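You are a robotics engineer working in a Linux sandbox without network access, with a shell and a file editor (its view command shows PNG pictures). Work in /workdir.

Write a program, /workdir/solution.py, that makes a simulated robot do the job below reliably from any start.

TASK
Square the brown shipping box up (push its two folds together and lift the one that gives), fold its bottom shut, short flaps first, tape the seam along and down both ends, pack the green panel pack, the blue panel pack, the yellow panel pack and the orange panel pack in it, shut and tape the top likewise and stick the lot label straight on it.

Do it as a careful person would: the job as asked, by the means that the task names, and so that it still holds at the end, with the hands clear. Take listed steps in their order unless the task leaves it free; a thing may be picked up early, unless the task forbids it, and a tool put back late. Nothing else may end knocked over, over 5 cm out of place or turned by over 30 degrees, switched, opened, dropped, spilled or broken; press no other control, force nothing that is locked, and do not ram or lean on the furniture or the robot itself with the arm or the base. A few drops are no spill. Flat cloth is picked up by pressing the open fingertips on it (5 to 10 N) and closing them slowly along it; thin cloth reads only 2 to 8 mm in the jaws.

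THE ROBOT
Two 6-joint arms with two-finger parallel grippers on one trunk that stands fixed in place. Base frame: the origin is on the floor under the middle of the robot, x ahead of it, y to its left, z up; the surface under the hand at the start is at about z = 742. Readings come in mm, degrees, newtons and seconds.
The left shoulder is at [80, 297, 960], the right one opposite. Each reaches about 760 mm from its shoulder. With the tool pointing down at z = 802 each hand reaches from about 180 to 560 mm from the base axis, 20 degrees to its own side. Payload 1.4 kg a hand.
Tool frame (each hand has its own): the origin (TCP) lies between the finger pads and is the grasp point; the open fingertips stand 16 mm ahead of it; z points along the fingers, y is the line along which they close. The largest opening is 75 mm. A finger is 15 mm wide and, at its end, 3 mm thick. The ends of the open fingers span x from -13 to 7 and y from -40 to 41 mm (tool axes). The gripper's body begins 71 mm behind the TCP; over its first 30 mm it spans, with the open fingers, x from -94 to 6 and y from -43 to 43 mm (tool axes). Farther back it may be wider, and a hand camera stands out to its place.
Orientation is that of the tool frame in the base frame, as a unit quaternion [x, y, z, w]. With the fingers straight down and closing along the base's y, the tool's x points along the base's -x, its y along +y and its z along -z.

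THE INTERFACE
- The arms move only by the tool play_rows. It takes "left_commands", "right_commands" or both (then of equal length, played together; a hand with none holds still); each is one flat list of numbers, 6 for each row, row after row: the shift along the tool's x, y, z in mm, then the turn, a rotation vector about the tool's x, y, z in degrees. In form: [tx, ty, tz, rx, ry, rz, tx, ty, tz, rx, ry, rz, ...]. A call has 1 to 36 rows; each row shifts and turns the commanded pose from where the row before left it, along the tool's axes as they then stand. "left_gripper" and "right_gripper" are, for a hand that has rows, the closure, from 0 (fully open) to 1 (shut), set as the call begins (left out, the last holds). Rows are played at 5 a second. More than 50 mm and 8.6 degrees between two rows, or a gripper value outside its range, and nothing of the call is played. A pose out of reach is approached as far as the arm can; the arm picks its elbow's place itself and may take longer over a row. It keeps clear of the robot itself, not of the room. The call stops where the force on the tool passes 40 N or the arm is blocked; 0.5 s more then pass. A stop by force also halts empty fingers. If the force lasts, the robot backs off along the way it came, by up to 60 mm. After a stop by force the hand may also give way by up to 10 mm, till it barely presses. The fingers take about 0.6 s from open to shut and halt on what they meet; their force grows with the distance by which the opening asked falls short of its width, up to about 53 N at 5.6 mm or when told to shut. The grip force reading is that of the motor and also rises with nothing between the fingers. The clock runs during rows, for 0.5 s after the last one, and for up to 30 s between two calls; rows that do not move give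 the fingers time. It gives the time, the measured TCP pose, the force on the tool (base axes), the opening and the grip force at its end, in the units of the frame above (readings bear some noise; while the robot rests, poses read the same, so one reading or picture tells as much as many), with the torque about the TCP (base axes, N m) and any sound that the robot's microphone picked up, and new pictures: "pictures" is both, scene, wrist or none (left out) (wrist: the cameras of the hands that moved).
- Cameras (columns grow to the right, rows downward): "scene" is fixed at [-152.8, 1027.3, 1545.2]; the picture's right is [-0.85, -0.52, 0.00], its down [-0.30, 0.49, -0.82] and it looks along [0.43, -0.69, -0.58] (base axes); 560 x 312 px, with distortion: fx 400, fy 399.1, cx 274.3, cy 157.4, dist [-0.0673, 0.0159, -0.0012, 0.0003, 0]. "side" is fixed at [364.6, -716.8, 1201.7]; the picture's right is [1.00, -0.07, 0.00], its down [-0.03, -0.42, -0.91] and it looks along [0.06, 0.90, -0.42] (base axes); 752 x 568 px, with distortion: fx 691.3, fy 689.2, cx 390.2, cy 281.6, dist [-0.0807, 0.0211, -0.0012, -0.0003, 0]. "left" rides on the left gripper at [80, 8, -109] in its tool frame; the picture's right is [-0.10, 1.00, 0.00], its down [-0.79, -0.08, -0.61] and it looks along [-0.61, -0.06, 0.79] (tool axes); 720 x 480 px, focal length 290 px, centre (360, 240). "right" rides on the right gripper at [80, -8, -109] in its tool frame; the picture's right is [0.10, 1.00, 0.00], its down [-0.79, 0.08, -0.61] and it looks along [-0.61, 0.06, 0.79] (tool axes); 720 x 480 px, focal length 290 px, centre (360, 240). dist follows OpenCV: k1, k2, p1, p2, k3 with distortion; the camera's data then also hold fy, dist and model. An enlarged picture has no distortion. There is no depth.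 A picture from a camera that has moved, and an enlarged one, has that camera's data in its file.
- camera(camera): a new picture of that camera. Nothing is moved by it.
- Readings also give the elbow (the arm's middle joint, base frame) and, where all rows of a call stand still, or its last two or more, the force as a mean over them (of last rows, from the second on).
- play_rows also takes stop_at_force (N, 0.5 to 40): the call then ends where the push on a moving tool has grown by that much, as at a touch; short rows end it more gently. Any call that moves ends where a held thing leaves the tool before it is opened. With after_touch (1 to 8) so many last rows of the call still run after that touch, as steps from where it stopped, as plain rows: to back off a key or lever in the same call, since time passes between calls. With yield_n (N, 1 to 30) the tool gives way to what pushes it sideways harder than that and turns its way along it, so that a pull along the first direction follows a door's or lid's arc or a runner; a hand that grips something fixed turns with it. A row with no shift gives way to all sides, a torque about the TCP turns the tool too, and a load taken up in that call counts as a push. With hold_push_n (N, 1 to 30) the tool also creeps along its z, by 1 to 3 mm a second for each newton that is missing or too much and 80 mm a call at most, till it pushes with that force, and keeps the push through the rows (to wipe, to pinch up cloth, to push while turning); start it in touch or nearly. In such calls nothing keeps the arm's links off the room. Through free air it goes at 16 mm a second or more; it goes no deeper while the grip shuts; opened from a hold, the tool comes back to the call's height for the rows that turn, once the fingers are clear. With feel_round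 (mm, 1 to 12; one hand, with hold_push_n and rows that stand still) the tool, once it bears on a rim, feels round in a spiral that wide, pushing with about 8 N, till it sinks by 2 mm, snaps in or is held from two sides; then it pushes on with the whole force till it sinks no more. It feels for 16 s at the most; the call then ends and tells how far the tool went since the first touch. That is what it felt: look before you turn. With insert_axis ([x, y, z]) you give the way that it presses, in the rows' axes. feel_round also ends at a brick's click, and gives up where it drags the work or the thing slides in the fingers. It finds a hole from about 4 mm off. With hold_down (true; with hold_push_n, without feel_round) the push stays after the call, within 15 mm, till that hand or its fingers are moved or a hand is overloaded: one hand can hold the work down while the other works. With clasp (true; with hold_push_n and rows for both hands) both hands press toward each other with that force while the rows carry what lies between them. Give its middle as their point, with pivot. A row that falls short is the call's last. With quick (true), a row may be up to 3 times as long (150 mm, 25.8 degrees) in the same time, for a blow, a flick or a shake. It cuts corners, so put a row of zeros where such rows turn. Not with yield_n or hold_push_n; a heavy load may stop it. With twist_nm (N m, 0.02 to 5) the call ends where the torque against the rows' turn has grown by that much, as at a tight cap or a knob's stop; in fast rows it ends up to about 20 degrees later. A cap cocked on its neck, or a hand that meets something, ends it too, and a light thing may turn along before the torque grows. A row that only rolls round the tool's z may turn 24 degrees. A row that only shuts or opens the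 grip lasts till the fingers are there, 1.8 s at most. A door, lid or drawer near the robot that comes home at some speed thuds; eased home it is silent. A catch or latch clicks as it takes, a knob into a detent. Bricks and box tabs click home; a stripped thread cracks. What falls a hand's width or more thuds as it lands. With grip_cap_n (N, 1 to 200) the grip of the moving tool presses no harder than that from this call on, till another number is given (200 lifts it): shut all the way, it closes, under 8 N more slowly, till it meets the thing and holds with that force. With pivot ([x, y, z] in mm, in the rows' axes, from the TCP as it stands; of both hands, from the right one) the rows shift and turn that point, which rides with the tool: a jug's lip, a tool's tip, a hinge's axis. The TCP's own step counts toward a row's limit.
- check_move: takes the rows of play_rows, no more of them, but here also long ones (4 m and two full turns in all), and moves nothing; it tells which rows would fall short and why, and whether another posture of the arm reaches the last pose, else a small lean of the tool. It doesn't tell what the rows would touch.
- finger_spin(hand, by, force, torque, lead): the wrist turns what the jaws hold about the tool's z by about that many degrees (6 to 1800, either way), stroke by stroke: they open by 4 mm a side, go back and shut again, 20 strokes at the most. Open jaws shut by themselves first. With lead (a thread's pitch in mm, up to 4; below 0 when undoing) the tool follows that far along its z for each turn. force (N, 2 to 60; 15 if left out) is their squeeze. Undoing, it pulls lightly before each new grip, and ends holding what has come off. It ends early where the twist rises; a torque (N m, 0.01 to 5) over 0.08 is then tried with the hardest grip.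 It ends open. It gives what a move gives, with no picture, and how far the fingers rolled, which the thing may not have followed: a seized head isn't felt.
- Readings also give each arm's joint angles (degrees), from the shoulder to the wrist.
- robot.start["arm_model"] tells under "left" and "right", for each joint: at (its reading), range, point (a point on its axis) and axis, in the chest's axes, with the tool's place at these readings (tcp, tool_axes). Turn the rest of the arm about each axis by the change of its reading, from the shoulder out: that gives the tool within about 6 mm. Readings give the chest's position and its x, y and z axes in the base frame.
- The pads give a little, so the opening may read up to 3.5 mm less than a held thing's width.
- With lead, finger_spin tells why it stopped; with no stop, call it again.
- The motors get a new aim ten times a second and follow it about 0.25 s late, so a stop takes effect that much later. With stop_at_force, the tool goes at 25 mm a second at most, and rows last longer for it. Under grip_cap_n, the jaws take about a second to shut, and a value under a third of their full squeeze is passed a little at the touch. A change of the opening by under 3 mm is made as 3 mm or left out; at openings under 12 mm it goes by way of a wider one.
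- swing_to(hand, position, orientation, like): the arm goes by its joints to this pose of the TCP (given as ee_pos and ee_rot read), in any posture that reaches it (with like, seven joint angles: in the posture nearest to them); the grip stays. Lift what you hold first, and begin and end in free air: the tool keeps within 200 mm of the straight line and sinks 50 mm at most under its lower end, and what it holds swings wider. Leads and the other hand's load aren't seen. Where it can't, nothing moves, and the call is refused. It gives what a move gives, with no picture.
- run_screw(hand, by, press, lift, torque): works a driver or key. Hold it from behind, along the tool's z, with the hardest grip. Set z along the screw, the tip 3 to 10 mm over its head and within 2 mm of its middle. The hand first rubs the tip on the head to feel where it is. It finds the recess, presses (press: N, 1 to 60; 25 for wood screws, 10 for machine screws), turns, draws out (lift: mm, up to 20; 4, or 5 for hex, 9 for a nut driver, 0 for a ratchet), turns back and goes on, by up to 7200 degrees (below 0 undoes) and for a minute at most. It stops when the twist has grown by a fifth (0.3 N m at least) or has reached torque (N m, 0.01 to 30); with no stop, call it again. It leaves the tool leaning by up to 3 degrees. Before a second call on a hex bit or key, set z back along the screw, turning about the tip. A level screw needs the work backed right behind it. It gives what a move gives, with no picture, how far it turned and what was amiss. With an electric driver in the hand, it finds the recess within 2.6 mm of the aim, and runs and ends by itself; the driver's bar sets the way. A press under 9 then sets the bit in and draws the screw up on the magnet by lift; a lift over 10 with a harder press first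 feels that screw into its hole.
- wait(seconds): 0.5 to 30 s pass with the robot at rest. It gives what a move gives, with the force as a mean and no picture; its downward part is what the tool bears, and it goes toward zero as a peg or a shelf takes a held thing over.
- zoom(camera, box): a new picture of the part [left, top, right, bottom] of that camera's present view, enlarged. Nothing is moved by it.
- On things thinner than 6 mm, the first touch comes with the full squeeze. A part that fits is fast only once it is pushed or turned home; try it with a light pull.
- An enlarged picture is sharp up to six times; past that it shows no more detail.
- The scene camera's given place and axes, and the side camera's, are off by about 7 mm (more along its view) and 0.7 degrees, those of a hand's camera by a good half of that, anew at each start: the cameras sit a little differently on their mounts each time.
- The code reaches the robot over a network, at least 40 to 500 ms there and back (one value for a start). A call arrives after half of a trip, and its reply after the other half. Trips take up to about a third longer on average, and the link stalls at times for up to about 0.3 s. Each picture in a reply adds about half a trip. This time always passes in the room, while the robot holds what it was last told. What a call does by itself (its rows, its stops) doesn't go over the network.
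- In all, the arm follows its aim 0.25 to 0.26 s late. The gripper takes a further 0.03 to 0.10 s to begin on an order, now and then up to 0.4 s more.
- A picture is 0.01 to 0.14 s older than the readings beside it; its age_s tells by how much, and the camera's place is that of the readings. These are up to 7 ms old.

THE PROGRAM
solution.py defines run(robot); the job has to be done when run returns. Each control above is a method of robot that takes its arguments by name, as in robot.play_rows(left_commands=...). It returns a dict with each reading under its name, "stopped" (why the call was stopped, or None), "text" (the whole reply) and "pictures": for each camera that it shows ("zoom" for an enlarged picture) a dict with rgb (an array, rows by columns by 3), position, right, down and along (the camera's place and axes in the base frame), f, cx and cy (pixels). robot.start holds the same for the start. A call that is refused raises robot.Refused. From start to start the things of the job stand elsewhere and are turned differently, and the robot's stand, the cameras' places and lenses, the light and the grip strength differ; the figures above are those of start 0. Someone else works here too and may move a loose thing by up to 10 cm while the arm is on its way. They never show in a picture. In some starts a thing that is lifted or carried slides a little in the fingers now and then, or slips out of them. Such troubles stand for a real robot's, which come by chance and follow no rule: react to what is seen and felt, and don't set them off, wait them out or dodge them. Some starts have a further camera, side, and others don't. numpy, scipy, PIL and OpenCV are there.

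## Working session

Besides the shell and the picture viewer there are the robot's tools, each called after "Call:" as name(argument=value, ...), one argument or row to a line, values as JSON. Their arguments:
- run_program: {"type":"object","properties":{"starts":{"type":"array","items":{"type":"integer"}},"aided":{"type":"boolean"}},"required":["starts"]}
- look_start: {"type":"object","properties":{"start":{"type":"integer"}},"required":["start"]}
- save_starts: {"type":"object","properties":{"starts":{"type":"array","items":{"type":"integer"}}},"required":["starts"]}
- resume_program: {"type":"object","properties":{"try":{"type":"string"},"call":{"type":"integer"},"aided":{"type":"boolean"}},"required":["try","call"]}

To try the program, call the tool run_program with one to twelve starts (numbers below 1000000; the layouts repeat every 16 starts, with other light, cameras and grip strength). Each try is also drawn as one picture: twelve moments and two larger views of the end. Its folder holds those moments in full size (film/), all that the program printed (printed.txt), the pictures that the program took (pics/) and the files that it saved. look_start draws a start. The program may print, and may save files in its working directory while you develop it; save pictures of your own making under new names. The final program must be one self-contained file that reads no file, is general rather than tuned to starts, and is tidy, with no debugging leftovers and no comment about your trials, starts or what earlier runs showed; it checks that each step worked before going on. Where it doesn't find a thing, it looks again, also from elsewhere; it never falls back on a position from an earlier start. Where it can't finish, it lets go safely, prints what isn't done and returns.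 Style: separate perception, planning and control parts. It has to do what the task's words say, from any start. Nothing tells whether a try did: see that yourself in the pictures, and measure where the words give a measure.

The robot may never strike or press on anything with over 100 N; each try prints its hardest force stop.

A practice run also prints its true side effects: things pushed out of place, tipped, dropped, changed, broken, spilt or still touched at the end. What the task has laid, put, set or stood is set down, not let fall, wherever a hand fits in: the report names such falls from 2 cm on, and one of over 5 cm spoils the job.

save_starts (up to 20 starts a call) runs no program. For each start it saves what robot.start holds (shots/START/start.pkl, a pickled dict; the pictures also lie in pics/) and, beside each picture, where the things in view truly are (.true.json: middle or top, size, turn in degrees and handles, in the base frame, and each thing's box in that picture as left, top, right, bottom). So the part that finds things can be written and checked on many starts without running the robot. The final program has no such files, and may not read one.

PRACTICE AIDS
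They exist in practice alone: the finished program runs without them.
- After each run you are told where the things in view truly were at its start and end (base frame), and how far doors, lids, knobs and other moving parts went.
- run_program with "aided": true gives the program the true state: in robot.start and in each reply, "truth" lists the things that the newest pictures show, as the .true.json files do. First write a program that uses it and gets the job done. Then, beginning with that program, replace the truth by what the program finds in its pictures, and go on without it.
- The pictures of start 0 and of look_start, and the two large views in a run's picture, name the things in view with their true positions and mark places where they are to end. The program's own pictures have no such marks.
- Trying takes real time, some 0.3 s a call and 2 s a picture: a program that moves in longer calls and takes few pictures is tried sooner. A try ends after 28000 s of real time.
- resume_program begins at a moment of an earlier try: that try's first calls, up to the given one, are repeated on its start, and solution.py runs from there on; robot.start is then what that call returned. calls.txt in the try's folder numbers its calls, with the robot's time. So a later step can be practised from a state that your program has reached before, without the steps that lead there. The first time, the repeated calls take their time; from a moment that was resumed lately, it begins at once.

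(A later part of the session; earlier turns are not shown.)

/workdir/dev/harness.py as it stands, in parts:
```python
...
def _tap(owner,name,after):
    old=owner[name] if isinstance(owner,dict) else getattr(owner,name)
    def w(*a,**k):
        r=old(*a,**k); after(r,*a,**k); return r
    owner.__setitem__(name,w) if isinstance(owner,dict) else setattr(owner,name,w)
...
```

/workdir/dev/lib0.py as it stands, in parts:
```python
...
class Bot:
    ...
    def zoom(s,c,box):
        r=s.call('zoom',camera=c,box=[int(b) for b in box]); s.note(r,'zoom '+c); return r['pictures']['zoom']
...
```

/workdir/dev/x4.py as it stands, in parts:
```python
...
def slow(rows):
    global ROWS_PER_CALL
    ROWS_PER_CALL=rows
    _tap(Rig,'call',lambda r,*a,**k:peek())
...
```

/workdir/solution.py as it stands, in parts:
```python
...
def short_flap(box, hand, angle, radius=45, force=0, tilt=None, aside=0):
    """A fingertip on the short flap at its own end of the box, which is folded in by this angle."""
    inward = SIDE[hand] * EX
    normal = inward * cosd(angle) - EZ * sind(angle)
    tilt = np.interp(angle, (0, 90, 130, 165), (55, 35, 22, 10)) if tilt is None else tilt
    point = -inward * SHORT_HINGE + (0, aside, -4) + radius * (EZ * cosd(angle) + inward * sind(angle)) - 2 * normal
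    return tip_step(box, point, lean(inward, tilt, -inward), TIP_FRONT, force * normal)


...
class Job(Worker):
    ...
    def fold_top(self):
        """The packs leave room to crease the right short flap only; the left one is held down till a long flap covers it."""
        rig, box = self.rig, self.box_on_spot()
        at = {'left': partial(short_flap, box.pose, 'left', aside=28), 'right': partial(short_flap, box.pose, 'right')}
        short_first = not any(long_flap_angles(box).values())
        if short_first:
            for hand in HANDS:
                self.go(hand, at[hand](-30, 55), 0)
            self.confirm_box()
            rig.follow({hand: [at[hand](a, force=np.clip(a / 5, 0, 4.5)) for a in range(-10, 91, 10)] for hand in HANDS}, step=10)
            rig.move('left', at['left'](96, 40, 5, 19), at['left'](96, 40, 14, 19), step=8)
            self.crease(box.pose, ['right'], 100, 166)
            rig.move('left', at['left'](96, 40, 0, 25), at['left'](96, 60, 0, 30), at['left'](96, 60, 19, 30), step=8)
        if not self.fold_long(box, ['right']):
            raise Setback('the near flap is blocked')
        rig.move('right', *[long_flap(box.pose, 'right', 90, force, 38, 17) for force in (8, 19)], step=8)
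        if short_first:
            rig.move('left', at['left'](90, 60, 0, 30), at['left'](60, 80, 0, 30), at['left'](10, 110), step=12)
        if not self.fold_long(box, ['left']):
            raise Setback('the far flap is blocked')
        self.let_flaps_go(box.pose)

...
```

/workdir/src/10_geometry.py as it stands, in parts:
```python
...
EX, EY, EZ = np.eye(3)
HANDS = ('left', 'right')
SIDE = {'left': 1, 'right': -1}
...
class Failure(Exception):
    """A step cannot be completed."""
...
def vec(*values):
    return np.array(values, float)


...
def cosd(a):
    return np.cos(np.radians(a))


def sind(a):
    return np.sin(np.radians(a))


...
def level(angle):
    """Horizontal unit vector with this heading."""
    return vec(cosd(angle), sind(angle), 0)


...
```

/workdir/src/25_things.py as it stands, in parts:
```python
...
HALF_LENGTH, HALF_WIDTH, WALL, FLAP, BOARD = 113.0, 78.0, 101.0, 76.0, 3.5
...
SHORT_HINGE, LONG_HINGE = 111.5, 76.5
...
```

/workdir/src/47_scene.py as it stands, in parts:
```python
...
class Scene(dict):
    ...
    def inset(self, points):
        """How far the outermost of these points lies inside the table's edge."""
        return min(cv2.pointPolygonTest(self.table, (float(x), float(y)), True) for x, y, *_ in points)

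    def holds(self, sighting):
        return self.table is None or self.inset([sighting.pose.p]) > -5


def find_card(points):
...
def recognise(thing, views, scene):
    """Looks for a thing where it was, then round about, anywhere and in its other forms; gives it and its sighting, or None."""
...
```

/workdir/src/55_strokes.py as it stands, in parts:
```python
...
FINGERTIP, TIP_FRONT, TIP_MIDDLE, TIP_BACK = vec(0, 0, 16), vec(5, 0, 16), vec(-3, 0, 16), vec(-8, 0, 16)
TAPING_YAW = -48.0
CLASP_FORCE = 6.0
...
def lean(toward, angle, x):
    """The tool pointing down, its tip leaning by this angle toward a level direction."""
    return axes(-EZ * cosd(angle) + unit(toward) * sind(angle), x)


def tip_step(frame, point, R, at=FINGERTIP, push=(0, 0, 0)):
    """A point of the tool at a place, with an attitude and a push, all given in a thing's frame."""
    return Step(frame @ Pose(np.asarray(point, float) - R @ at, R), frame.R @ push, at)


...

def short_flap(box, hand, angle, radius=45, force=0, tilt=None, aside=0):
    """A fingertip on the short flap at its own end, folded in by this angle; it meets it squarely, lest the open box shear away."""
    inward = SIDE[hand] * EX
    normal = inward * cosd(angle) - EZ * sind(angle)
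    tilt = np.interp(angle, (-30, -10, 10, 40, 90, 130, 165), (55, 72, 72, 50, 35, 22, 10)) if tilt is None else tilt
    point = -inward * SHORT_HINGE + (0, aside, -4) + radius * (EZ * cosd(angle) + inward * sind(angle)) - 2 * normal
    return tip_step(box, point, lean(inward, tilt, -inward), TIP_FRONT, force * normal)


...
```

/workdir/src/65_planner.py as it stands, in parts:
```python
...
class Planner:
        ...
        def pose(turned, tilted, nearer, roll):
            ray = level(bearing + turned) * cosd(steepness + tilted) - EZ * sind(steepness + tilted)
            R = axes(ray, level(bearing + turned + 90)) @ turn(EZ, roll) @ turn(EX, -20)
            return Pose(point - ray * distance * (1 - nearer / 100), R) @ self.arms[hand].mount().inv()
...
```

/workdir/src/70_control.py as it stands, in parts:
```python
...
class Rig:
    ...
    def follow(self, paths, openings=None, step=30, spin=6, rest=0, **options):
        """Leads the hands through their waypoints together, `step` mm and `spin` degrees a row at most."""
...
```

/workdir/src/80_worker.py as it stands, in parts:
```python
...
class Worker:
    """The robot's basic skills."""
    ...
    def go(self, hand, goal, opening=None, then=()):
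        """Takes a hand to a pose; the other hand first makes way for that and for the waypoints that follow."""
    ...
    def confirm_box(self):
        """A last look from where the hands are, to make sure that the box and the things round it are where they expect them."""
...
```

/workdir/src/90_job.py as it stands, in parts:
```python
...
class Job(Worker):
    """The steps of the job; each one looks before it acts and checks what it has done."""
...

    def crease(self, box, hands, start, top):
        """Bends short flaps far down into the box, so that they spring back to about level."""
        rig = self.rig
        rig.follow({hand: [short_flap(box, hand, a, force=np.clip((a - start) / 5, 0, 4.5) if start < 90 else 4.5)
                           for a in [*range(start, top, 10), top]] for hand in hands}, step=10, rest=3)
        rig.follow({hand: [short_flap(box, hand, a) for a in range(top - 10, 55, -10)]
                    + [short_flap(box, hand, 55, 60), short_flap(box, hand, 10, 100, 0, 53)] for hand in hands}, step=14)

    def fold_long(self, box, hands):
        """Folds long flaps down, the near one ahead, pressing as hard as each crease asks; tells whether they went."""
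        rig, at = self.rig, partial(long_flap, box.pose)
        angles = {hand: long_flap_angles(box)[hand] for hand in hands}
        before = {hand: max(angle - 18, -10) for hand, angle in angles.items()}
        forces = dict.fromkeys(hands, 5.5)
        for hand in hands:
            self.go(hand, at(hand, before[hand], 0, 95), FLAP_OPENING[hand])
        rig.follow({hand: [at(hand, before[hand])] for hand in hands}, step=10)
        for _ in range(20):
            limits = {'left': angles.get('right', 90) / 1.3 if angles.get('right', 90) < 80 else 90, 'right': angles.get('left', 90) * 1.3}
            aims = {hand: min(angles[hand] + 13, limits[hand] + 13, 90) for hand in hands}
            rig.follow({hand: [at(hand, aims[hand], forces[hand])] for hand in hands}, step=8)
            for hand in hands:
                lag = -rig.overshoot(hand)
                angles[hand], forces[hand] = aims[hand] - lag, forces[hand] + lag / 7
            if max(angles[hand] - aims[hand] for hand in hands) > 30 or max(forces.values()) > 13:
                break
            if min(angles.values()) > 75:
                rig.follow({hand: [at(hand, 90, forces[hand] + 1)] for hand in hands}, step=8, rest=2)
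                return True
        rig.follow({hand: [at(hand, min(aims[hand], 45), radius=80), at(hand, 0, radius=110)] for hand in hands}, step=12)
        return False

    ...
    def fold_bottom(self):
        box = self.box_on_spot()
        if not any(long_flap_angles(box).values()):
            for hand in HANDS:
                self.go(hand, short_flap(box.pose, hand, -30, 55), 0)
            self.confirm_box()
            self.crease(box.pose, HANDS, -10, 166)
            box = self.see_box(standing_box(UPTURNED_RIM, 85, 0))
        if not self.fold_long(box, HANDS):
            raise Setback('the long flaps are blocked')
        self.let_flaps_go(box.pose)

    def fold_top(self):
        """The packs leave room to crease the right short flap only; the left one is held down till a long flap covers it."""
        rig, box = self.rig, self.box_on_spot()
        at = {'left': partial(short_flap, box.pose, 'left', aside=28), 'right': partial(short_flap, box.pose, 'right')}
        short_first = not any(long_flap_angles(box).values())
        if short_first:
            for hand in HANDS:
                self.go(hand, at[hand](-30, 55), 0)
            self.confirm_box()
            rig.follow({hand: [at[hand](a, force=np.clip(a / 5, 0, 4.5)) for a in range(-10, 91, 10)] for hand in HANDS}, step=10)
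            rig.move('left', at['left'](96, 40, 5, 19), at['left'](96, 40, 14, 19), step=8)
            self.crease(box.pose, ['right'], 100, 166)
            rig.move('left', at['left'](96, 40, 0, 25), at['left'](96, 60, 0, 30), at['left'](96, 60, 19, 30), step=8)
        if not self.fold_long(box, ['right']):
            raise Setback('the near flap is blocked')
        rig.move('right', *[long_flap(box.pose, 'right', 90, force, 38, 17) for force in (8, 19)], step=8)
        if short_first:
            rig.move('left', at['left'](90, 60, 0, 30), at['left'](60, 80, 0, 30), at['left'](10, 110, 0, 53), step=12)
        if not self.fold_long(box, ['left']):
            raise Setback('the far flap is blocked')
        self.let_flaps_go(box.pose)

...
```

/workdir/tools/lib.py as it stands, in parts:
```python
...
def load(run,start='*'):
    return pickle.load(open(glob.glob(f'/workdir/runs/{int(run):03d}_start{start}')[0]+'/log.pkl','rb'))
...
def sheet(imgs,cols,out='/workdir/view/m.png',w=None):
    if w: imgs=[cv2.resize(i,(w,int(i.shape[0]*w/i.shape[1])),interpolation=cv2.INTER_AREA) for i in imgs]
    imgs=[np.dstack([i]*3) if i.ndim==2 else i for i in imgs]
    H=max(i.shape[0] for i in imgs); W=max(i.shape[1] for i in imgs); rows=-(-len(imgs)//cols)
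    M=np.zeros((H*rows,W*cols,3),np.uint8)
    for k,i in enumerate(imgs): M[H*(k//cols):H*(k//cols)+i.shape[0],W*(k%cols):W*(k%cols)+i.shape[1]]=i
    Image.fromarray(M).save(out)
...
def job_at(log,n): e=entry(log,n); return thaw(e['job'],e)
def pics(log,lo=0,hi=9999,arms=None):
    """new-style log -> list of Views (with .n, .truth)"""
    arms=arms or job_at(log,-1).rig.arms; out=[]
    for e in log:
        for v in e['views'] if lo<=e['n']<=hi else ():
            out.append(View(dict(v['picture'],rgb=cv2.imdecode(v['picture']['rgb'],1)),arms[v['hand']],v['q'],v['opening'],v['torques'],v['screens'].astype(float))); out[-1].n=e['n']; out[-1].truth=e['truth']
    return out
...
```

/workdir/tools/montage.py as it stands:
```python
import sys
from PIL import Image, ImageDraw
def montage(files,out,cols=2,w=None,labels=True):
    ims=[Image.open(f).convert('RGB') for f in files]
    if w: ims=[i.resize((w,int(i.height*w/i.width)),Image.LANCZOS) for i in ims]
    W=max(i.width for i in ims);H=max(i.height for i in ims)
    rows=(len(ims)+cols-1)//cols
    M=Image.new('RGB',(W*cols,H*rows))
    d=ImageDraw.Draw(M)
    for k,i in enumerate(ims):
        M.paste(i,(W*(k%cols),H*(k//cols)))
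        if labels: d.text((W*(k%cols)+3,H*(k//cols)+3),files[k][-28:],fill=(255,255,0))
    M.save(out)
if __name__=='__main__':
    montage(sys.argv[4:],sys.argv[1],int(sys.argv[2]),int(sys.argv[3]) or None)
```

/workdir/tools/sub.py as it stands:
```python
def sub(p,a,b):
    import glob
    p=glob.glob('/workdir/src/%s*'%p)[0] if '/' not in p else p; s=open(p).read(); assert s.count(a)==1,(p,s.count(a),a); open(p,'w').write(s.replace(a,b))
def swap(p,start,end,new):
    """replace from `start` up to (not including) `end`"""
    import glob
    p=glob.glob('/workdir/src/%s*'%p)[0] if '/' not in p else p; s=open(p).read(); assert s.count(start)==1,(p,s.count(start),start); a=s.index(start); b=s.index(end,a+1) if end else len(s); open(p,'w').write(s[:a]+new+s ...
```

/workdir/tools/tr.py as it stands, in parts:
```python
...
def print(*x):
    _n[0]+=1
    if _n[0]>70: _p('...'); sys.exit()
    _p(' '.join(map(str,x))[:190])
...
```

View /workdir/view/m.png

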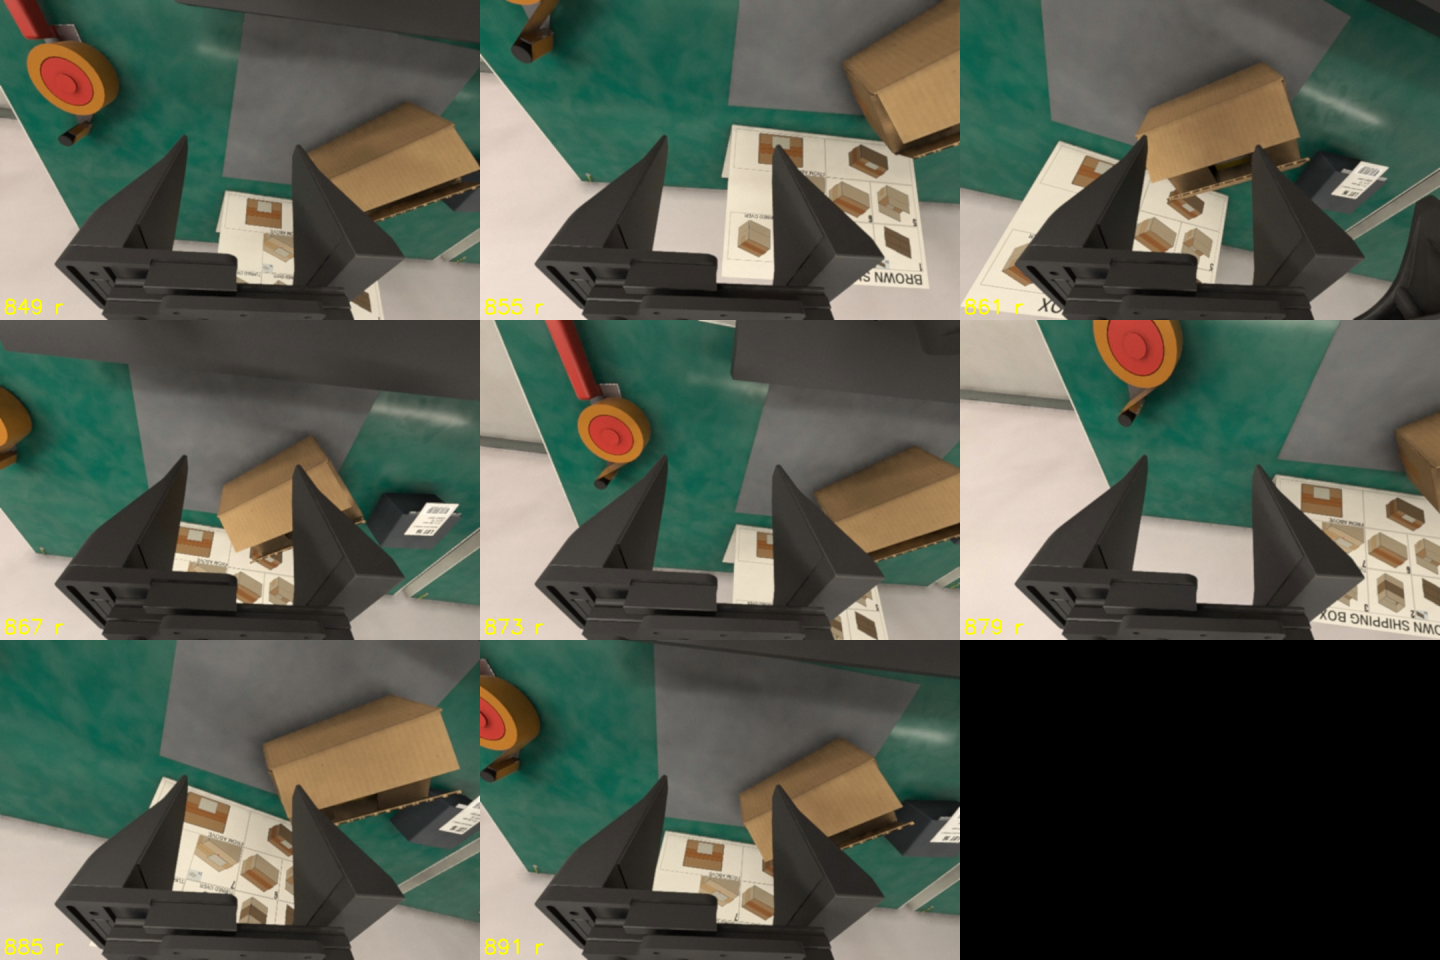

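```bash
cd /workdir && cat tools/sub.py; cat > /tmp/e.py <<'E'
exec(open('/workdir/tools/sub.py').read())
sub('47','''    def holds(self, sighting):
        return self.table is None or self.inset([sighting.pose.p]) > -5
''','''    def holds(self, sighting):
        """Whether a sighting lies on the table, which may go on unseen toward the robot."""
        return self.table is None or max(self.inset([sighting.pose.p + EX * ahead]) for ahead in (0, 150)) > -5
''')
E
python3 /tmp/e.py; cat > /tmp/a.py <<'E'
exec(open('/workdir/tools/lib.py').read())
log=load(90,179)
job=job_at(log,-1)
for lo,hi in((845,868),(869,892)):
    r=recognise(job.scene['tape gun'],pics(log,lo,hi),job.scene); print(r and (r[1].pose.p,r[1].pose.yaw,r[1].share))
for run in (91,92):
    log=load(run,167)
    for e in log:
        if e['what']=='camera':
            t=e['truth']['box']
            if e['n']<192: print({k:v for k,v in t.items()}, list(e['truth']))
            print(e['n'],np.array(e['left_ee_pos']),np.array(e['right_ee_pos']),t.get('turn'),t.get('middle'))
E
python3 /tmp/a.py | cut -c1-900; sed -n 1,130p src/45_fitting.py
```

```text
def sub(p,a,b):
    import glob
    p=glob.glob('/workdir/src/%s*'%p)[0] if '/' not in p else p; s=open(p).read(); assert s.count(a)==1,(p,s.count(a),a); open(p,'w').write(s.replace(a,b))
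def swap(p,start,end,new):
    """replace from `start` up to (not including) `end`"""
    import glob
    p=glob.glob('/workdir/src/%s*'%p)[0] if '/' not in p else p; s=open(p).read(); assert s.count(start)==1,(p,s.count(start),start); a=s.index(start); b=s.index(end,a+1) if end else len(s); open(p,'w').write(s[:a]+new+s[b:])
(array([ 150.9, -674.3,  769.1]), 8.328500308664966, np.float64(0.8510820583942341))
(array([ 151.2, -671.7,  768.9]), 7.59240849191754, np.float64(0.974627308292869))
{'name': 'brown shipping box', 'centre': [318.0, 18.0, 868.0], 'size': [220.0, 101.0, 4.0], 'yaw': -87.0, 'tilt': 90, 'foot_top_z': [818.0, 919.0]} ['box', 'green panel pack', 'box inside', 'blue panel pack', 'yellow panel pack', 'orange panel pack', 'lot label', 'red tape gun', 'box right bottom flap', 'label feeder', 'box right wall', 'box back bottom flap', 'box back wall', 'box right top flap', 'box back top flap', 'box front bottom flap', 'box front top flap', 'box left wall', 'box left top flap', 'box left bottom flap']
189 [386.5 151.2 972.4] [ 396.9 -123.2  973. ] None None
192 [386.9 140.2 973.1] [ 397.1 -111.9  971.9] None None
195 [388.1 131.1 974.6] [ 395.2 -101.9  971.8] None None
198 [385.  109.9 974.7] [391.8 -80.9 975.1] None None
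201 [384.9  99.3 961.7] [394.9 -65.1 975. ] None None
204 [383.9  92.6 945.7] [393.6 -61.2 947.9] None None
{'name': 'brown shipping box', 'centre': [318.0, 18.0, 868.0], 'size': [220.0, 101.0, 4.0], 'yaw': -87.0, 'tilt': 90, 'foot_top_z': [818.0, 919.0]} ['box', 'green panel pack', 'box inside', 'blue panel pack', 'yellow panel pack', 'orange panel pack', 'lot label', 'red tape gun', 'box right bottom flap', 'label feeder', 'box right wall', 'box back bottom flap', 'box back wall', 'box right top flap', 'box back top flap', 'box front bottom flap', 'box front top flap', 'box left wall', 'box left top flap', 'box left bottom flap']
189 [385.9 153.3 970.2] [ 395.5 -124.6  970.7] None None
192 [386.1 144.  968.5] [ 396.1 -115.4  968.5] None None
195 [386.7 135.2 970.3] [ 394.6 -106.4  967.7] None None
198 [382.7 120.9 968.4] [389.8 -91.6 965.9] None None
201 [383.8 112.7 966.7] [392.2 -82.8 967.8] None None
204 [385.  104.7 963.7] [394.  -74.3 969.3] None None
207 [384.1  97.4 953.3] [396.4 -62.7 968.9] None None
210 [384.   94.8 944.6] [397.  -57.3 965.5] None None
# ======================================================================================
# Perception: fitting shapes to coloured outlines
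# ======================================================================================

ON_TABLE = vec(60, 60, 1.5, 0, 0, 30)       # how far a thing may have shifted and turned, in its own axes


class Sighting:
    """A fitted pose and joints, the share and length of the outline that agree with them, and their uncertainty."""

    def __init__(self, pose, joints, share, length, doubt):
        self.pose, self.joints, self.share, self.length, self.doubt = pose, joints, share, length, doubt

    def sound(self, share=.6, doubt=3.0):
        return self.share >= share and self.doubt <= doubt and self.length > 100


def outline_samples(view, parts, known):
    """Points on the visible outline of a union of convex parts: their weights on the corners, and the mm that each stands for."""
    pixels, depths = view.project(np.vstack(parts))
    starts = np.cumsum([0] + [len(part) for part in parts])
    hulls = [start + cv2.convexHull(pixels[start:end].astype(np.float32), returnPoints=False)[:, 0]
             for start, end in zip(starts, starts[1:]) if depths[start:end].min() > 10]
    covered = np.zeros_like(known)
    weights, lengths = [np.zeros((0, len(pixels)))], []
    for hull in hulls:
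        cv2.fillConvexPoly(covered, np.round(np.clip(pixels[hull], -9000, 9000)).astype(np.int32), 1)
        for i, j in zip(hull, np.roll(hull, 1)):
            length = np.linalg.norm(pixels[i] - pixels[j]) * np.sqrt(depths[i] * depths[j]) / view.f
            count = int(np.clip(length / 7, 1, 16))
            part = (np.arange(count) + .5) / count
            weights.append(np.zeros((count, len(pixels))))
            weights[-1][:, i], weights[-1][:, j] = part, 1 - part
            lengths += [length / count] * count
    weights = np.vstack(weights)
    seen = view.sample(known * (1 - cv2.erode(covered, np.ones((5, 5)))), weights @ np.vstack(parts)) > .9
    return weights[seen], np.array(lengths)[seen]


def fit_shape(shape, views, guess, spread=ON_TABLE, scales=(25, 15, 8, 5, 3, 2, 1.5, 1.5), tolerance=3):
    """Moves a shape from a guessed pose until its outlines lie on those in the views."""
    spreads = np.r_[spread, shape.spreads]
    basis = np.diag(spreads)[spreads > 0]

    def placed(state):
        change = state @ basis
        pose, joints = guess @ Pose(change[:3], from_rotvec(change[3:6])), shape.joints + change[6:]
        return pose, joints, {colour: [pose @ part for part in parts] for colour, parts in shape.layers(*joints).items()}

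    state, probe = np.zeros(len(basis)), np.diag(.4 / spreads[spreads > 0])
    for scale in scales:
        variants = [placed(state + change)[2] for change in np.vstack([0 * state, probe])]
        misses, lengths = [], []
        for colour, parts in variants[0].items():
            corners = np.array([np.vstack(variant[colour]) for variant in variants])
            for view in views:
                distance, known = view.outline(colour)
                weights, length = outline_samples(view, parts, known)
                misses.append(view.sample(distance, weights @ corners) * view.project(weights @ corners[0])[1] / view.f)
                lengths.append(length)
        misses, lengths = np.hstack(misses), np.concatenate(lengths)
        slopes = (misses[1:] - misses[0]) / np.diag(probe)[:, None]
        weighted = slopes * lengths / 30 / (1 + (misses[0] / scale) ** 2) ** 2 / (scale / 1.5) ** 2
        covariance = np.linalg.inv(weighted @ slopes.T + np.eye(len(state)))
        state = state - covariance @ (weighted @ misses[0] + state)
    agreeing = lengths @ (np.abs(misses[0]) < tolerance)
    doubt = np.sqrt(np.diag(basis.T @ covariance @ basis)[:6].max())
    return Sighting(*placed(state)[:2], agreeing / max(lengths.sum(), 1), agreeing, doubt)


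class Chart:
    """A top view of the table's reachable part, as a grid of cells."""

    CELL, ORIGIN, CELLS = 4.0, vec(80, -900), (200, 450)

    @classmethod
    def points(cls, z):
        cells = np.moveaxis(np.indices(cls.CELLS), 0, -1)
        return np.dstack([cls.ORIGIN + cls.CELL * cells, np.full(cls.CELLS, z)])

    @classmethod
    def votes(cls, views, colour, z):
        """For each cell at this height, from -1 to 1, how far the views agree that it has this colour."""
        points = cls.points(z)
        total, count = 0, .3
        for view in views:
            known = view.known(colour)
            total += view.sample(known * (2 * view.masks[colour].astype(np.float32) - 1), points)
            count += view.sample(known, points)
        return total / count


def likely_poses(shape, views, z, yaws, count=9):
    """The places on the table where a shape's top view matches the colours best."""
    layers = shape.layers(*shape.joints)
    reach = int(max(np.linalg.norm(np.vstack(parts)[:, :2], axis=1).max() for parts in layers.values()) / Chart.CELL) + 5
    scores = np.zeros((len(yaws),) + Chart.CELLS, np.float32)
    for weight, (colour, parts) in zip((1, .6), layers.items()):
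        low, high = np.percentile(parts[0][:, 2], (0, 100)) + z
        votes = np.min([Chart.votes(views, colour, height) for height in ((low, high) if high - low > 90 else (high,))], axis=0)
        for score, yaw in zip(scores, yaws):
            inside = np.zeros((2 * reach + 1,) * 2, np.float32)
            for part in parts:
                cells = (flat_pose((0, 0, 0), yaw) @ part)[:, 1::-1] / Chart.CELL + reach
                cv2.fillConvexPoly(inside, cv2.convexHull(np.round(cells).astype(np.int32)), 1)
            rim = cv2.dilate(inside, np.ones((7, 7))) - inside
            score += weight * cv2.filter2D(votes, -1, inside / inside.sum() - rim / rim.sum(), borderType=cv2.BORDER_CONSTANT)
    poses = []
    for _ in range(count):
        k, i, j = np.unravel_index(scores.argmax(), scores.shape)
        poses.append(flat_pose((*(Chart.ORIGIN + Chart.CELL * vec(i, j)), z), yaws[k]))
        scores[:, max(i - 6, 0):i + 7, max(j - 6, 0):j + 7] = -9
    return poses


def best_sighting(sightings):
    return max(sightings, key=lambda s: s.share * min(1, 3 / s.doubt) * s.length ** .2)


def search_shape(shape, views, z, yaws, guesses=()):
    """Finds a shape anywhere on the table."""
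    sightings = []
    for pose in [at_height(guess, z) for guess in guesses] + likely_poses(shape, views, z, yaws):
        sightings.append(fit_shape(shape, views, pose))
        sighting = best_sighting(sightings)
        if len(sightings) >= len(guesses) + 3 and sighting.sound(.75):
            break
    return best_sighting([sighting, fit_shape(shape, views, sighting.pose)])
```

```bash
cd /workdir && sed -n 1,60p src/60_clearance.py; sed -n 1,30p src/20_arm.py; ls runs/092_start167/pics | head -30; cat tools/last.sh
```

```text
# ======================================================================================
# Planning: clearance and free routes
# ======================================================================================

HAND_PART, UPPER_ARM_PART = slice(-18), slice(-7, None)       # of an arm's spheres


@lru_cache(maxsize=64)
def hand_spheres(opening):
    """The hand as spheres (x, y, z, radius) in the tool frame."""
    layers = ((12, (-9, 3), 4), (2, (-19, -8, 2), 5), (-12, (-31, -15, 0), 7), (-28, (-45, -24, -3), 9),
              (-44, (-60, -42, -23, -5), 11), (-58, (-76, -53, -30, -7), 13))
    fingers = [(x, side * (opening / 2 + .9 * r), z, r) for side in (-1, 1) for z, xs, r in layers for x in xs]
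    body = [(x, y, -86, 19) for x in (-78, -55, -33, -10) for y in (-27, 0, 27)] + [(-44, 0, z, 34) for z in (-118, -142, -166)]
    camera = [(x, 0, -114, 10) for x in (10, 26, 42, 58)] + [(82, 0, -112, 22)]
    return np.array(fingers + body + camera, float)


class Body:
    """An arm with its hand, and with what that holds, as spheres."""

    def __init__(self, arm, opening, load=None):
        self.arm = arm
        self.hand = hand_spheres(opening) if load is None else np.vstack([hand_spheres(opening), load])
        self.radii = np.r_[self.hand[:, 3], [36] * 4, [33] * 7, 56, [45] * 6]

    def centres(self, q):
        tool, points, directions = self.arm.chain(q + self.arm.errors[:6])
        wrist = tool @ (-HAND_OFFSET, 0, -HAND_LENGTH)
        forearm = turn(directions[2], np.degrees(np.arctan2(60, 245))) @ (points[3] - points[2]) * 245 / FOREARM
        return self.arm.errors[6:9] + np.vstack([
            tool @ self.hand[:, :3], wrist + np.outer((50, 72), unit(points[4] - wrist)),
            points[3] + np.outer((-10, 10), directions[3]), points[3] - np.outer(np.linspace(.12, 1, 7), forearm),
            points[1] + np.outer(np.linspace(0, 1, 7), points[2] - points[1])])

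    def spheres(self, q):
        return np.column_stack([self.centres(q), self.radii])


def distances(spheres, others):
    return (cdist(spheres[:, :3], others[:, :3]) - others[:, 3]).min(1) - spheres[:, 3]


def apart(spheres, others):
    return distances(spheres, others).min()


class Space:
    """What a moving arm has to keep clear of: blocks, and spheres of the other arm."""

    def __init__(self, blocks, spheres=None):
        self.R, self.half = np.array([b.pose.R for b in blocks]), np.array([b.half for b in blocks])[:, None]
        self.origin = np.array([b.pose.p @ b.pose.R for b in blocks])[:, None]
        self.spheres = spheres

    def gaps(self, spheres):
        """Each sphere's distance to the nearest obstacle."""
        out = np.abs(spheres[:, :3] @ self.R - self.origin) - self.half
        gaps = (np.linalg.norm(np.maximum(out, 0), axis=2) + np.minimum(out.max(2), 0)).min(0) - spheres[:, 3]
        return gaps if self.spheres is None else np.minimum(gaps, distances(spheres, self.spheres))
# ======================================================================================
# Arm kinematics
# ======================================================================================

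JOINT_RANGE = np.array([[-148, 173], [-88, 118], [22, 166], [-88, 88], [2, 178], [-118, 118]], float)
JOINT_FLEX = vec(0, .05, .03, .4, .6, .2)       # degrees per N m
JOINT_GIVE = vec(.716, .716, .716, 5.73, 5.73, 5.73)       # degrees per N m by which a motor trails its command
JOINT_PLAY = vec(0, 0, 0, .1, .1, .06)          # degrees, taken up by gravity
UPPER_ARM, FOREARM, WRIST_LINK, HAND_LENGTH, HAND_OFFSET = 264.0, np.hypot(60, 245), 74.1, 166.25, 44.0
WIDEST = 75.0
CAMERA_MOUNT = {
    'left': Pose((81.2, 9.15, -110.05), axes((-.6092, -.059, .7908), (-.0967, .9953, 0))),
    'right': Pose((80.1, -7.85, -109.2), axes((-.6091, .0602, .7908), (.098, .9952, 0)))}


def outward(hand, point):
    """The level direction from a hand's shoulder to a point."""
    return unit((point - vec(60, 300 * SIDE[hand], 0)) * (1, 1, 0))


class Arm:
    """One arm: its nominal kinematics, and how far the real one departs from its readings."""

    def __init__(self, hand):
        self.hand, s = hand, SIDE[hand]
        self.side = s
        self.points = np.array([[60, 300 * s, 919.1], [80, 300 * s, 960], [80, 300 * s, 1224], [20, 300 * s, 1469],
                                [-19.5, 300 * s, 1543.1], [20, 264.8 * s, 1543.1]])
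        self.axes = np.array([[0, 0, -s], [0, 1, 0], [0, 1, 0], [0, 1, 0], [-s, 0, 0], [0, 1, 0]], float)
        self.zero_tool = Pose((64, 133.8 * s, 1543.1), axes((0, -s, 0), EX))
224_scene.json
224_scene.png
226_scene.json
226_scene.png
227_zoom.json
227_zoom.png
229_scene.json
229_scene.png
230_zoom.json
230_zoom.png
232_scene.json
232_scene.png
233_zoom.json
233_zoom.png
235_scene.json
235_scene.png
236_zoom.json
236_zoom.png
238_scene.json
238_scene.png
239_zoom.json
239_zoom.png
241_scene.json
241_scene.png
242_zoom.json
242_zoom.png
244_scene.json
244_scene.png
245_zoom.json
245_zoom.png
#!/bin/bash
# last.sh pattern cols width [first] [count] : montage of the newest run's pictures
d=${RUN:-$(ls -d /workdir/runs/*/ | tail -1)}
python3 /workdir/tools/montage.py /workdir/view/m.png $2 $3 $(ls $d/pics/*.png | grep -v '/000_' | grep -E "$1" | tail -n +${4:-1} | head -${5:-24})
```

```bash
cd /workdir && python3 -c "
exec(open('/workdir/tools/lib.py').read())
f=sorted(glob.glob('runs/092_start167/pics/*zoom*.png'))[2:6]
im=[np.array(Image.open(x).convert('RGB')) for x in f]
s=np.array(Image.open('start0/pics/000_side.png').convert('RGB'))
im+=[cv2.resize(s[20:260,200:500],None,fx=2,fy=2)]
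sheet(im,3,w=500)"
```

```text
(no output)
```

View /workdir/view/m.png

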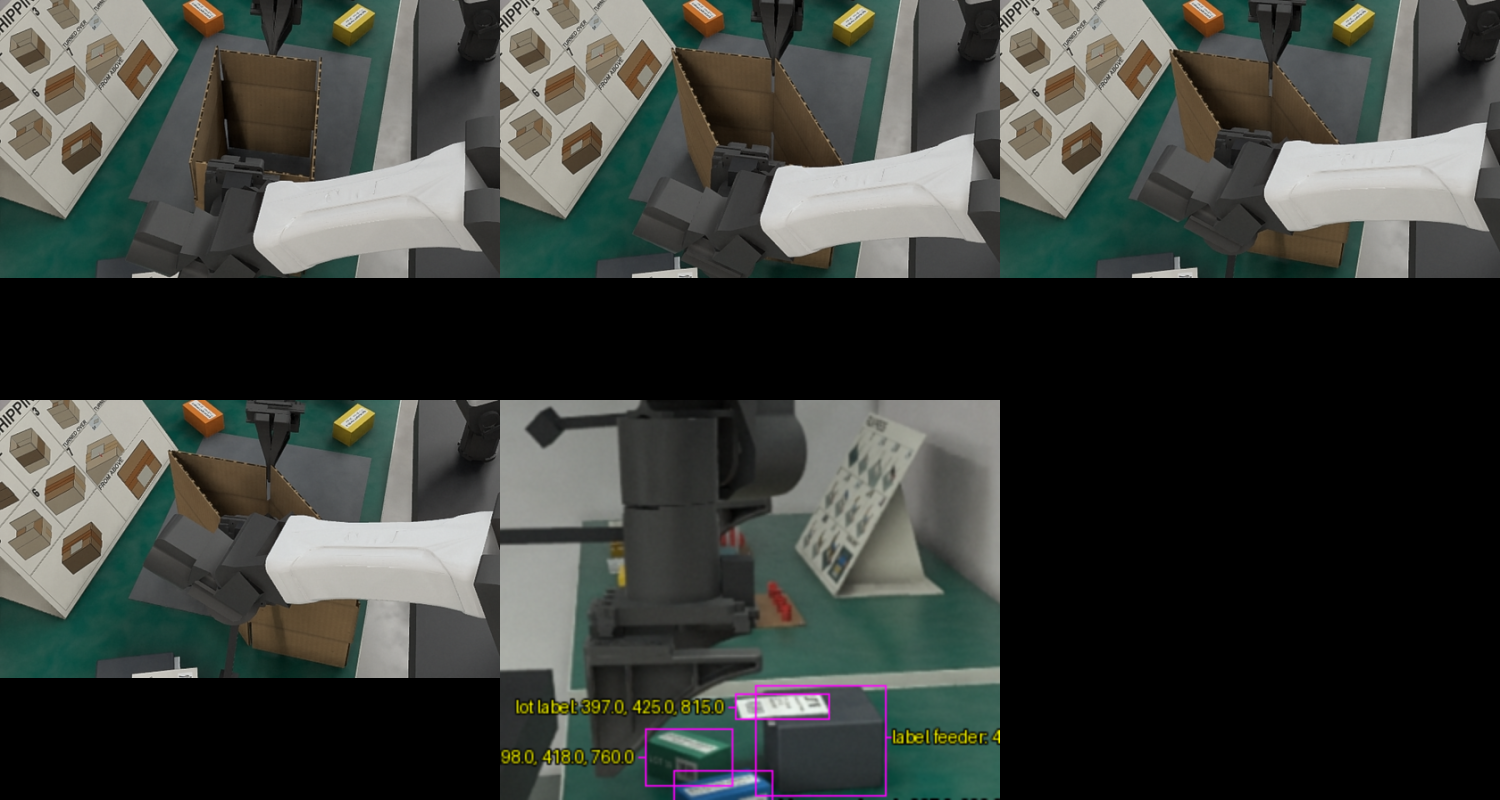

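```bash
cd /workdir && cat > /tmp/e.py <<'E'
exec(open('/workdir/tools/sub.py').read())
sub('55','''    """A fingertip on the short flap at its own end, folded in by this angle; it meets it squarely, lest the open box shear away."""''','''    """A fingertip on the short flap at its own end, which is folded in by this angle."""''')
sub('55','(-30, -10, 10, 40, 90, 130, 165), (55, 72, 72, 50, 35, 22, 10)','(0, 90, 130, 165), (55, 35, 22, 10)')
sub('55','''def short_flap(box''','''def flap_edge(box, hand, angle, force=0):
    """The fingers' slanting side on a short flap's edge; as it also presses down, the open box cannot shear away."""
    inward = SIDE[hand] * EX
    edge = -inward * (SHORT_HINGE + 2) - EZ * 4 + FLAP * (EZ * cosd(angle) + inward * sind(angle))
    return tip_step(box, edge, lean(inward, 15, -inward), FINGER_SIDE, force * (inward * cosd(30) - EZ * sind(30)))


def short_flap(box''')
sub('55','''TAPING_YAW = -48.0''','''FINGER_SIDE = vec(-29, 0, -2)
TAPING_YAW = -48.0''')
swap('90','''    def crease(self, box, hands, start, top):''','''    def fold_long(''','''    def crease(self, box, hands, start):
        """Bends short flaps from this angle far down into the box, so that they spring back to about level."""
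        rig = self.rig
        rig.follow({hand: [short_flap(box, hand, a, force=4.5) for a in [*range(start, 161, 10), 166]] for hand in hands}, step=10, rest=3)
        rig.follow({hand: [short_flap(box, hand, a) for a in range(156, 55, -10)]
                    + [short_flap(box, hand, 55, 60), short_flap(box, hand, 10, 100)] for hand in hands}, step=14)

''')
sub('90','''                self.go(hand, short_flap(box.pose, hand, -30, 55), 0)
            self.confirm_box()
            self.crease(box.pose, HANDS, -10, 166)
''','''                self.go(hand, flap_edge(box.pose, hand, -25), 0)
            self.confirm_box()
            self.rig.follow({hand: [flap_edge(box.pose, hand, a, np.clip(1.5 + a / 5, 0, 3.2)) for a in range(-10, 31, 10)]
                             + [short_flap(box.pose, hand, 45, 50, 4, 22)] for hand in HANDS}, step=8)
            self.crease(box.pose, HANDS, 60)
''')
sub('90',"self.crease(box.pose, ['right'], 100, 166)","self.crease(box.pose, ['right'], 100)")
sub('90',"at['left'](10, 110, 0, 53)","at['left'](10, 110)")
E
python3 /tmp/e.py; cat > dev/x6.py <<'E'
def main(job):
    old=Worker.confirm_box
    def c(s):
        old(s); slow(3)
    Worker.confirm_box=c
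    def stop(*a): raise Failure('enough')
    Job.crease=lambda s,box,hands,start:(s.rig.follow({hand: [short_flap(box, hand, a, force=4.5) for a in (60,70,80)] for hand in hands}, step=10),stop())
    job.fold_bottom()
E
./build.py 90_167@3 dev/x6.py
```

```text
resume 090_start167 call 179 step 3
```

Call:
resume_program(
  try="090_start167",
  call=179,
  aided=true,
)

```text
start 167: the program ran to its end; ended at 397 s after 8 calls; force stops 0; side effects: none; picture: runs/094_start167/film.png
truly, at the start (base frame, mm): brown shipping box middle [363.0, -91.0, 744.0], turned -82.0 degrees; green panel pack middle [317.0, 171.0, 760.0], turned 103.0 degrees; brown shipping box inside top [319.0, -96.0, 820.0], turned -82.0 degrees; blue panel pack middle [550.0, 85.0, 760.0], turned -9.0 degrees; yellow panel pack middle [388.0, -400.0, 761.0], turned 53.0 degrees; orange panel pack middle [596.0, -414.0, 761.0], turned -40.0 degrees; lot label middle [493.0, 214.0, 815.0], turned -74.0 degrees; red tape gun middle [430.0, -578.0, 769.0], turned -22.0 degrees; brown shipping box right bottom flap middle [303.0, -285.0, 746.0], turned to -0.0 degrees (shut 90.0, open 0.0); label feeder middle [529.0, 224.0, 777.0], turned -74.0 degrees; brown shipping box right wall middle [387.0, -274.0, 746.0], turned to 2.0 degrees (shut 90.0, open 0.0); brown shipping box back bottom flap middle [294.0, -251.0, 753.0], turned to 0.0 degrees (shut 90.0, open 0.0); brown shipping box back wall middle [383.0, -239.0, 753.0], turned to 178.0 degrees (shut 90.0, open 0.0); brown shipping box right top flap middle [471.0, -263.0, 746.0], turned to -0.0 degrees (shut 90.0, open 0.0); brown shipping box back top flap middle [471.0, -228.0, 753.0], turned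 to 0.0 degrees (shut 90.0, open 0.0)
truly, at the end (base frame, mm): brown shipping box middle [318.0, 18.0, 868.0], turned -87.0 degrees; green panel pack middle [302.0, 220.0, 760.0], turned 116.0 degrees; brown shipping box inside top [395.0, 23.0, 913.0], turned -87.0 degrees; blue panel pack middle [500.0, 359.0, 760.0], turned 8.0 degrees; yellow panel pack middle [281.0, -442.0, 760.0], turned 57.0 degrees; orange panel pack middle [596.0, -414.0, 761.0], turned -40.0 degrees; lot label middle [493.0, 214.0, 815.0], turned -74.0 degrees; brown shipping box left bottom flap middle [389.0, 130.0, 953.0], turned to 0.0 degrees (shut 90.0, open 0.0); brown shipping box right bottom flap middle [401.0, -93.0, 953.0], turned to -0.0 degrees (shut 90.0, open 0.0); brown shipping box left wall middle [389.0, 130.0, 868.0], turned to 86.8 degrees (shut 90.0, open 0.0); brown shipping box right wall middle [401.0, -93.0, 868.0], turned to 86.8 degrees (shut 90.0, open 0.0); brown shipping box front bottom flap middle [318.0, 18.0, 957.0], turned to 0.0 degrees (shut 90.0, open 0.0); brown shipping box back bottom flap middle [472.0, 19.0, 957.0], turned to 0.0 degrees (shut 90.0, open 0.0); brown shipping box left top flap middle [389.0, 130.0, 784.0], turned to 0.0 degrees (shut 90.0, open 0.0); brown shipping box right top flap middle [401.0, -93.0, 784.0], turned to -0.0 degrees (shut 90.0, open 0.0); brown shipping box back wall middle [472.0, 19.0, 868.0], turned to 93.2 degrees (shut 90.0, open 0.0)
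truly, parts that move: brown shipping box right bottom flap turns from 90 (shut) to 0 (open) degrees: -0 at the start, -0 to -0 on the way, -0 at the end; brown shipping box right wall turns from 90 (shut) to 0 (open) degrees: 2 at the start, 2 to 135 on the way, 86.8 at the end; brown shipping box back bottom flap turns from 90 (shut) to 0 (open) degrees: 0 at the start, 0 to 0 on the way, 0 at the end; brown shipping box back wall turns from 90 (shut) to 0 (open) degrees: 178 at the start, 45 to 178 on the way, 93.2 at the end; brown shipping box right top flap turns from 90 (shut) to 0 (open) degrees: -0 at the start, -0 to -0 on the way, -0 at the end; brown shipping box back top flap turns from 90 (shut) to 0 (open) degrees: 0 at the start, 0 to 1.6 on the way, 1.6 at the end; brown shipping box front bottom flap turns from 90 (shut) to 0 (open) degrees: 0 at the start, 0 to 0 on the way, 0 at the end; brown shipping box front top flap turns from 90 (shut) to 0 (open) degrees: 0 at the start, 0 to 0 on the way, 0 at the end
[187] EXC step 3 NameError("name 'slow' is not defined")
[187] ['run:2660', 'main:2680', 'fold_bottom:2348', 'c:2676']
```

```bash
cd /workdir && grep -n "def peek" -A9 dev/x4.py | head -12 >/dev/null; cat >> dev/harness.py <<'E'
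def peek(cam='scene',at=(420,-10,880),half=85):
    p=SPY.camera(camera=cam)['pictures'][cam]
    d=np.array(at)-p['position']; z=d@p['along']; c=p['cx']+p['f']*(d@p['right'])/z; r=p['cy']+p['f']*(d@p['down'])/z
    h=p['f']*half*3/z
    SPY.zoom(camera=cam,box=[int(c-h),int(r-h*.8),int(c+h),int(r+h*.8)])
def slow(rows,**k):
    global ROWS_PER_CALL
    ROWS_PER_CALL=rows
    _tap(Rig,'call',lambda r,*a,**kk:peek(**k))
E
./build.py 90_167@3 dev/x6.py
```

```text
resume 090_start167 call 179 step 3
```

Call:
resume_program(
  try="090_start167",
  call=179,
  aided=true,
)

```text
start 167: the program ran to its end; ended at 417 s after 32 calls; force stops 0; side effects: lot carton left bottom is still touched; lot carton right bottom is still touched; picture: runs/095_start167/film.png
truly, at the start (base frame, mm): brown shipping box middle [363.0, -91.0, 744.0], turned -82.0 degrees; green panel pack middle [317.0, 171.0, 760.0], turned 103.0 degrees; brown shipping box inside top [319.0, -96.0, 820.0], turned -82.0 degrees; blue panel pack middle [550.0, 85.0, 760.0], turned -9.0 degrees; yellow panel pack middle [388.0, -400.0, 761.0], turned 53.0 degrees; orange panel pack middle [596.0, -414.0, 761.0], turned -40.0 degrees; lot label middle [493.0, 214.0, 815.0], turned -74.0 degrees; red tape gun middle [430.0, -578.0, 769.0], turned -22.0 degrees; brown shipping box right bottom flap middle [303.0, -285.0, 746.0], turned to -0.0 degrees (shut 90.0, open 0.0); label feeder middle [529.0, 224.0, 777.0], turned -74.0 degrees; brown shipping box right wall middle [387.0, -274.0, 746.0], turned to 2.0 degrees (shut 90.0, open 0.0); brown shipping box back bottom flap middle [294.0, -251.0, 753.0], turned to 0.0 degrees (shut 90.0, open 0.0); brown shipping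 box back wall middle [383.0, -239.0, 753.0], turned to 178.0 degrees (shut 90.0, open 0.0); brown shipping box right top flap middle [471.0, -263.0, 746.0], turned to -0.0 degrees (shut 90.0, open 0.0); brown shipping box back top flap middle [471.0, -228.0, 753.0], turned to 0.0 degrees (shut 90.0, open 0.0)
truly, at the end (base frame, mm): brown shipping box middle [325.0, 17.0, 868.0], turned -83.0 degrees; green panel pack middle [302.0, 220.0, 760.0], turned 116.0 degrees; blue panel pack middle [500.0, 359.0, 760.0], turned 8.0 degrees; yellow panel pack middle [281.0, -442.0, 760.0], turned 57.0 degrees; orange panel pack middle [596.0, -414.0, 761.0], turned -40.0 degrees; lot label middle [493.0, 214.0, 815.0], turned -74.0 degrees; brown shipping box left bottom flap middle [389.0, 96.0, 937.0], turned to 55.2 degrees (shut 90.0, open 0.0); brown shipping box right bottom flap middle [414.0, -64.0, 938.0], turned to 53.7 degrees (shut 90.0, open 0.0); brown shipping box right wall middle [414.0, -94.0, 868.0], turned to 82.6 degrees (shut 90.0, open 0.0); brown shipping box left wall middle [389.0, 128.0, 868.0], turned to 82.6 degrees (shut 90.0, open 0.0); brown shipping box front bottom flap middle [320.0, 17.0, 957.0], turned to -6.8 degrees (shut 90.0, open 0.0); brown shipping box back bottom flap middle [483.0, 16.0, 957.0], turned to -6.4 degrees (shut 90.0, open 0.0); brown shipping box back wall middle [478.0, 16.0, 868.0], turned to 97.4 degrees (shut 90.0, open 0.0); brown shipping box right top flap middle [414.0, -95.0, 783.0], turned to -0.0 degrees (shut 90.0, open 0.0); brown shipping box left top flap middle [389.0, 128.0, 783.0], turned to 0.0 degrees (shut 90.0, open 0.0); brown shipping box front top flap middle [323.0, 17.0, 780.0], turned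 to -2.9 degrees (shut 90.0, open 0.0)
truly, parts that move: brown shipping box right bottom flap turns from 90 (shut) to 0 (open) degrees: -0 at the start, -0 to 53.7 on the way, 53.7 at the end; brown shipping box right wall turns from 90 (shut) to 0 (open) degrees: 2 at the start, 2 to 86.8 on the way, 82.6 at the end; brown shipping box back bottom flap turns from 90 (shut) to 0 (open) degrees: 0 at the start, -6.4 to 0 on the way, -6.4 at the end; brown shipping box back wall turns from 90 (shut) to 0 (open) degrees: 178 at the start, 93.2 to 178 on the way, 97.4 at the end; brown shipping box right top flap turns from 90 (shut) to 0 (open) degrees: -0 at the start, -0 to -0 on the way, -0 at the end; brown shipping box back top flap turns from 90 (shut) to 0 (open) degrees: 0 at the start, 0 to 0 on the way, 0 at the end; brown shipping box left bottom flap turns from 90 (shut) to 0 (open) degrees: 0 at the start, 0 to 55.2 on the way, 55.2 at the end; brown shipping box front bottom flap turns from 90 (shut) to 0 (open) degrees: 0 at the start, -6.8 to 0 on the way, -6.8 at the end
[211] EXC step 3 Failure('enough')
[211] ['run:2660', 'main:2689', 'fold_bottom:2351', '<lambda>:2688', 'stop:2687']
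```

```bash
cd /workdir && cat > tools/flaptrace.py <<'E'
exec(open('/workdir/tools/lib.py').read())
log=load(*sys.argv[1:3])
def ang(t): return [v for k,v in t.items() if 'angle' in k or k in('turned_to','turn','value','at')]
for e in log:
    if e['what']=='camera':
        T=e['truth']
        print(e['n'],np.array(e['left_ee_pos']).round(),np.array(e['right_ee_pos']).round(),T['box']['centre'][:2],T['box']['yaw'],*[ang(T['box '+k]) for k in('right wall','left bottom flap','right bottom flap','front bottom flap','back bottom flap','front top flap')])
print(T['box right wall'])
E
python3 tools/flaptrace.py 95 167; tools/last.sh zoom 4 380
```

```text
183 [ 331.  114. 1056.] [ 331.  -82. 1060.] [318.0, 18.0] -87.0 [] [] [] [] [] []
187 [386. 185. 973.] [ 401. -155.  973.] [318.0, 18.0] -87.0 [] [] [] [] [] []
189 [386. 167. 981.] [ 398. -138.  981.] [318.0, 18.0] -87.0 [] [] [] [] [] []
192 [387. 149. 980.] [ 399. -120.  981.] [318.0, 18.0] -87.0 [] [] [] [] [] []
195 [387. 135. 980.] [ 398. -105.  980.] [318.0, 17.0] -87.0 [] [] [] [] [] []
198 [386. 120. 977.] [398. -91. 977.] [318.0, 17.0] -87.0 [] [] [] [] [] []
201 [388. 113. 971.] [394. -86. 967.] [319.0, 17.0] -85.0 [] [] [] [] [] []
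204 [388. 109. 968.] [392. -81. 966.] [320.0, 17.0] -83.0 [] [] [] [] [] []
207 [389. 106. 956.] [394. -78. 954.] [322.0, 17.0] -83.0 [] [] [] [] [] []
210 [392. 102. 952.] [395. -73. 950.] [325.0, 17.0] -83.0 [] [] [] [] [] []
{'name': 'brown shipping box right wall', 'centre': [414.0, -94.0, 868.0], 'moves': 'turns', 'axis': [0.0, 0.0, 1.0], 'pivot': [339.0, -92.0, 868.0], 'now': 82.6, 'shut_open': [90.0, 0.0]}
```

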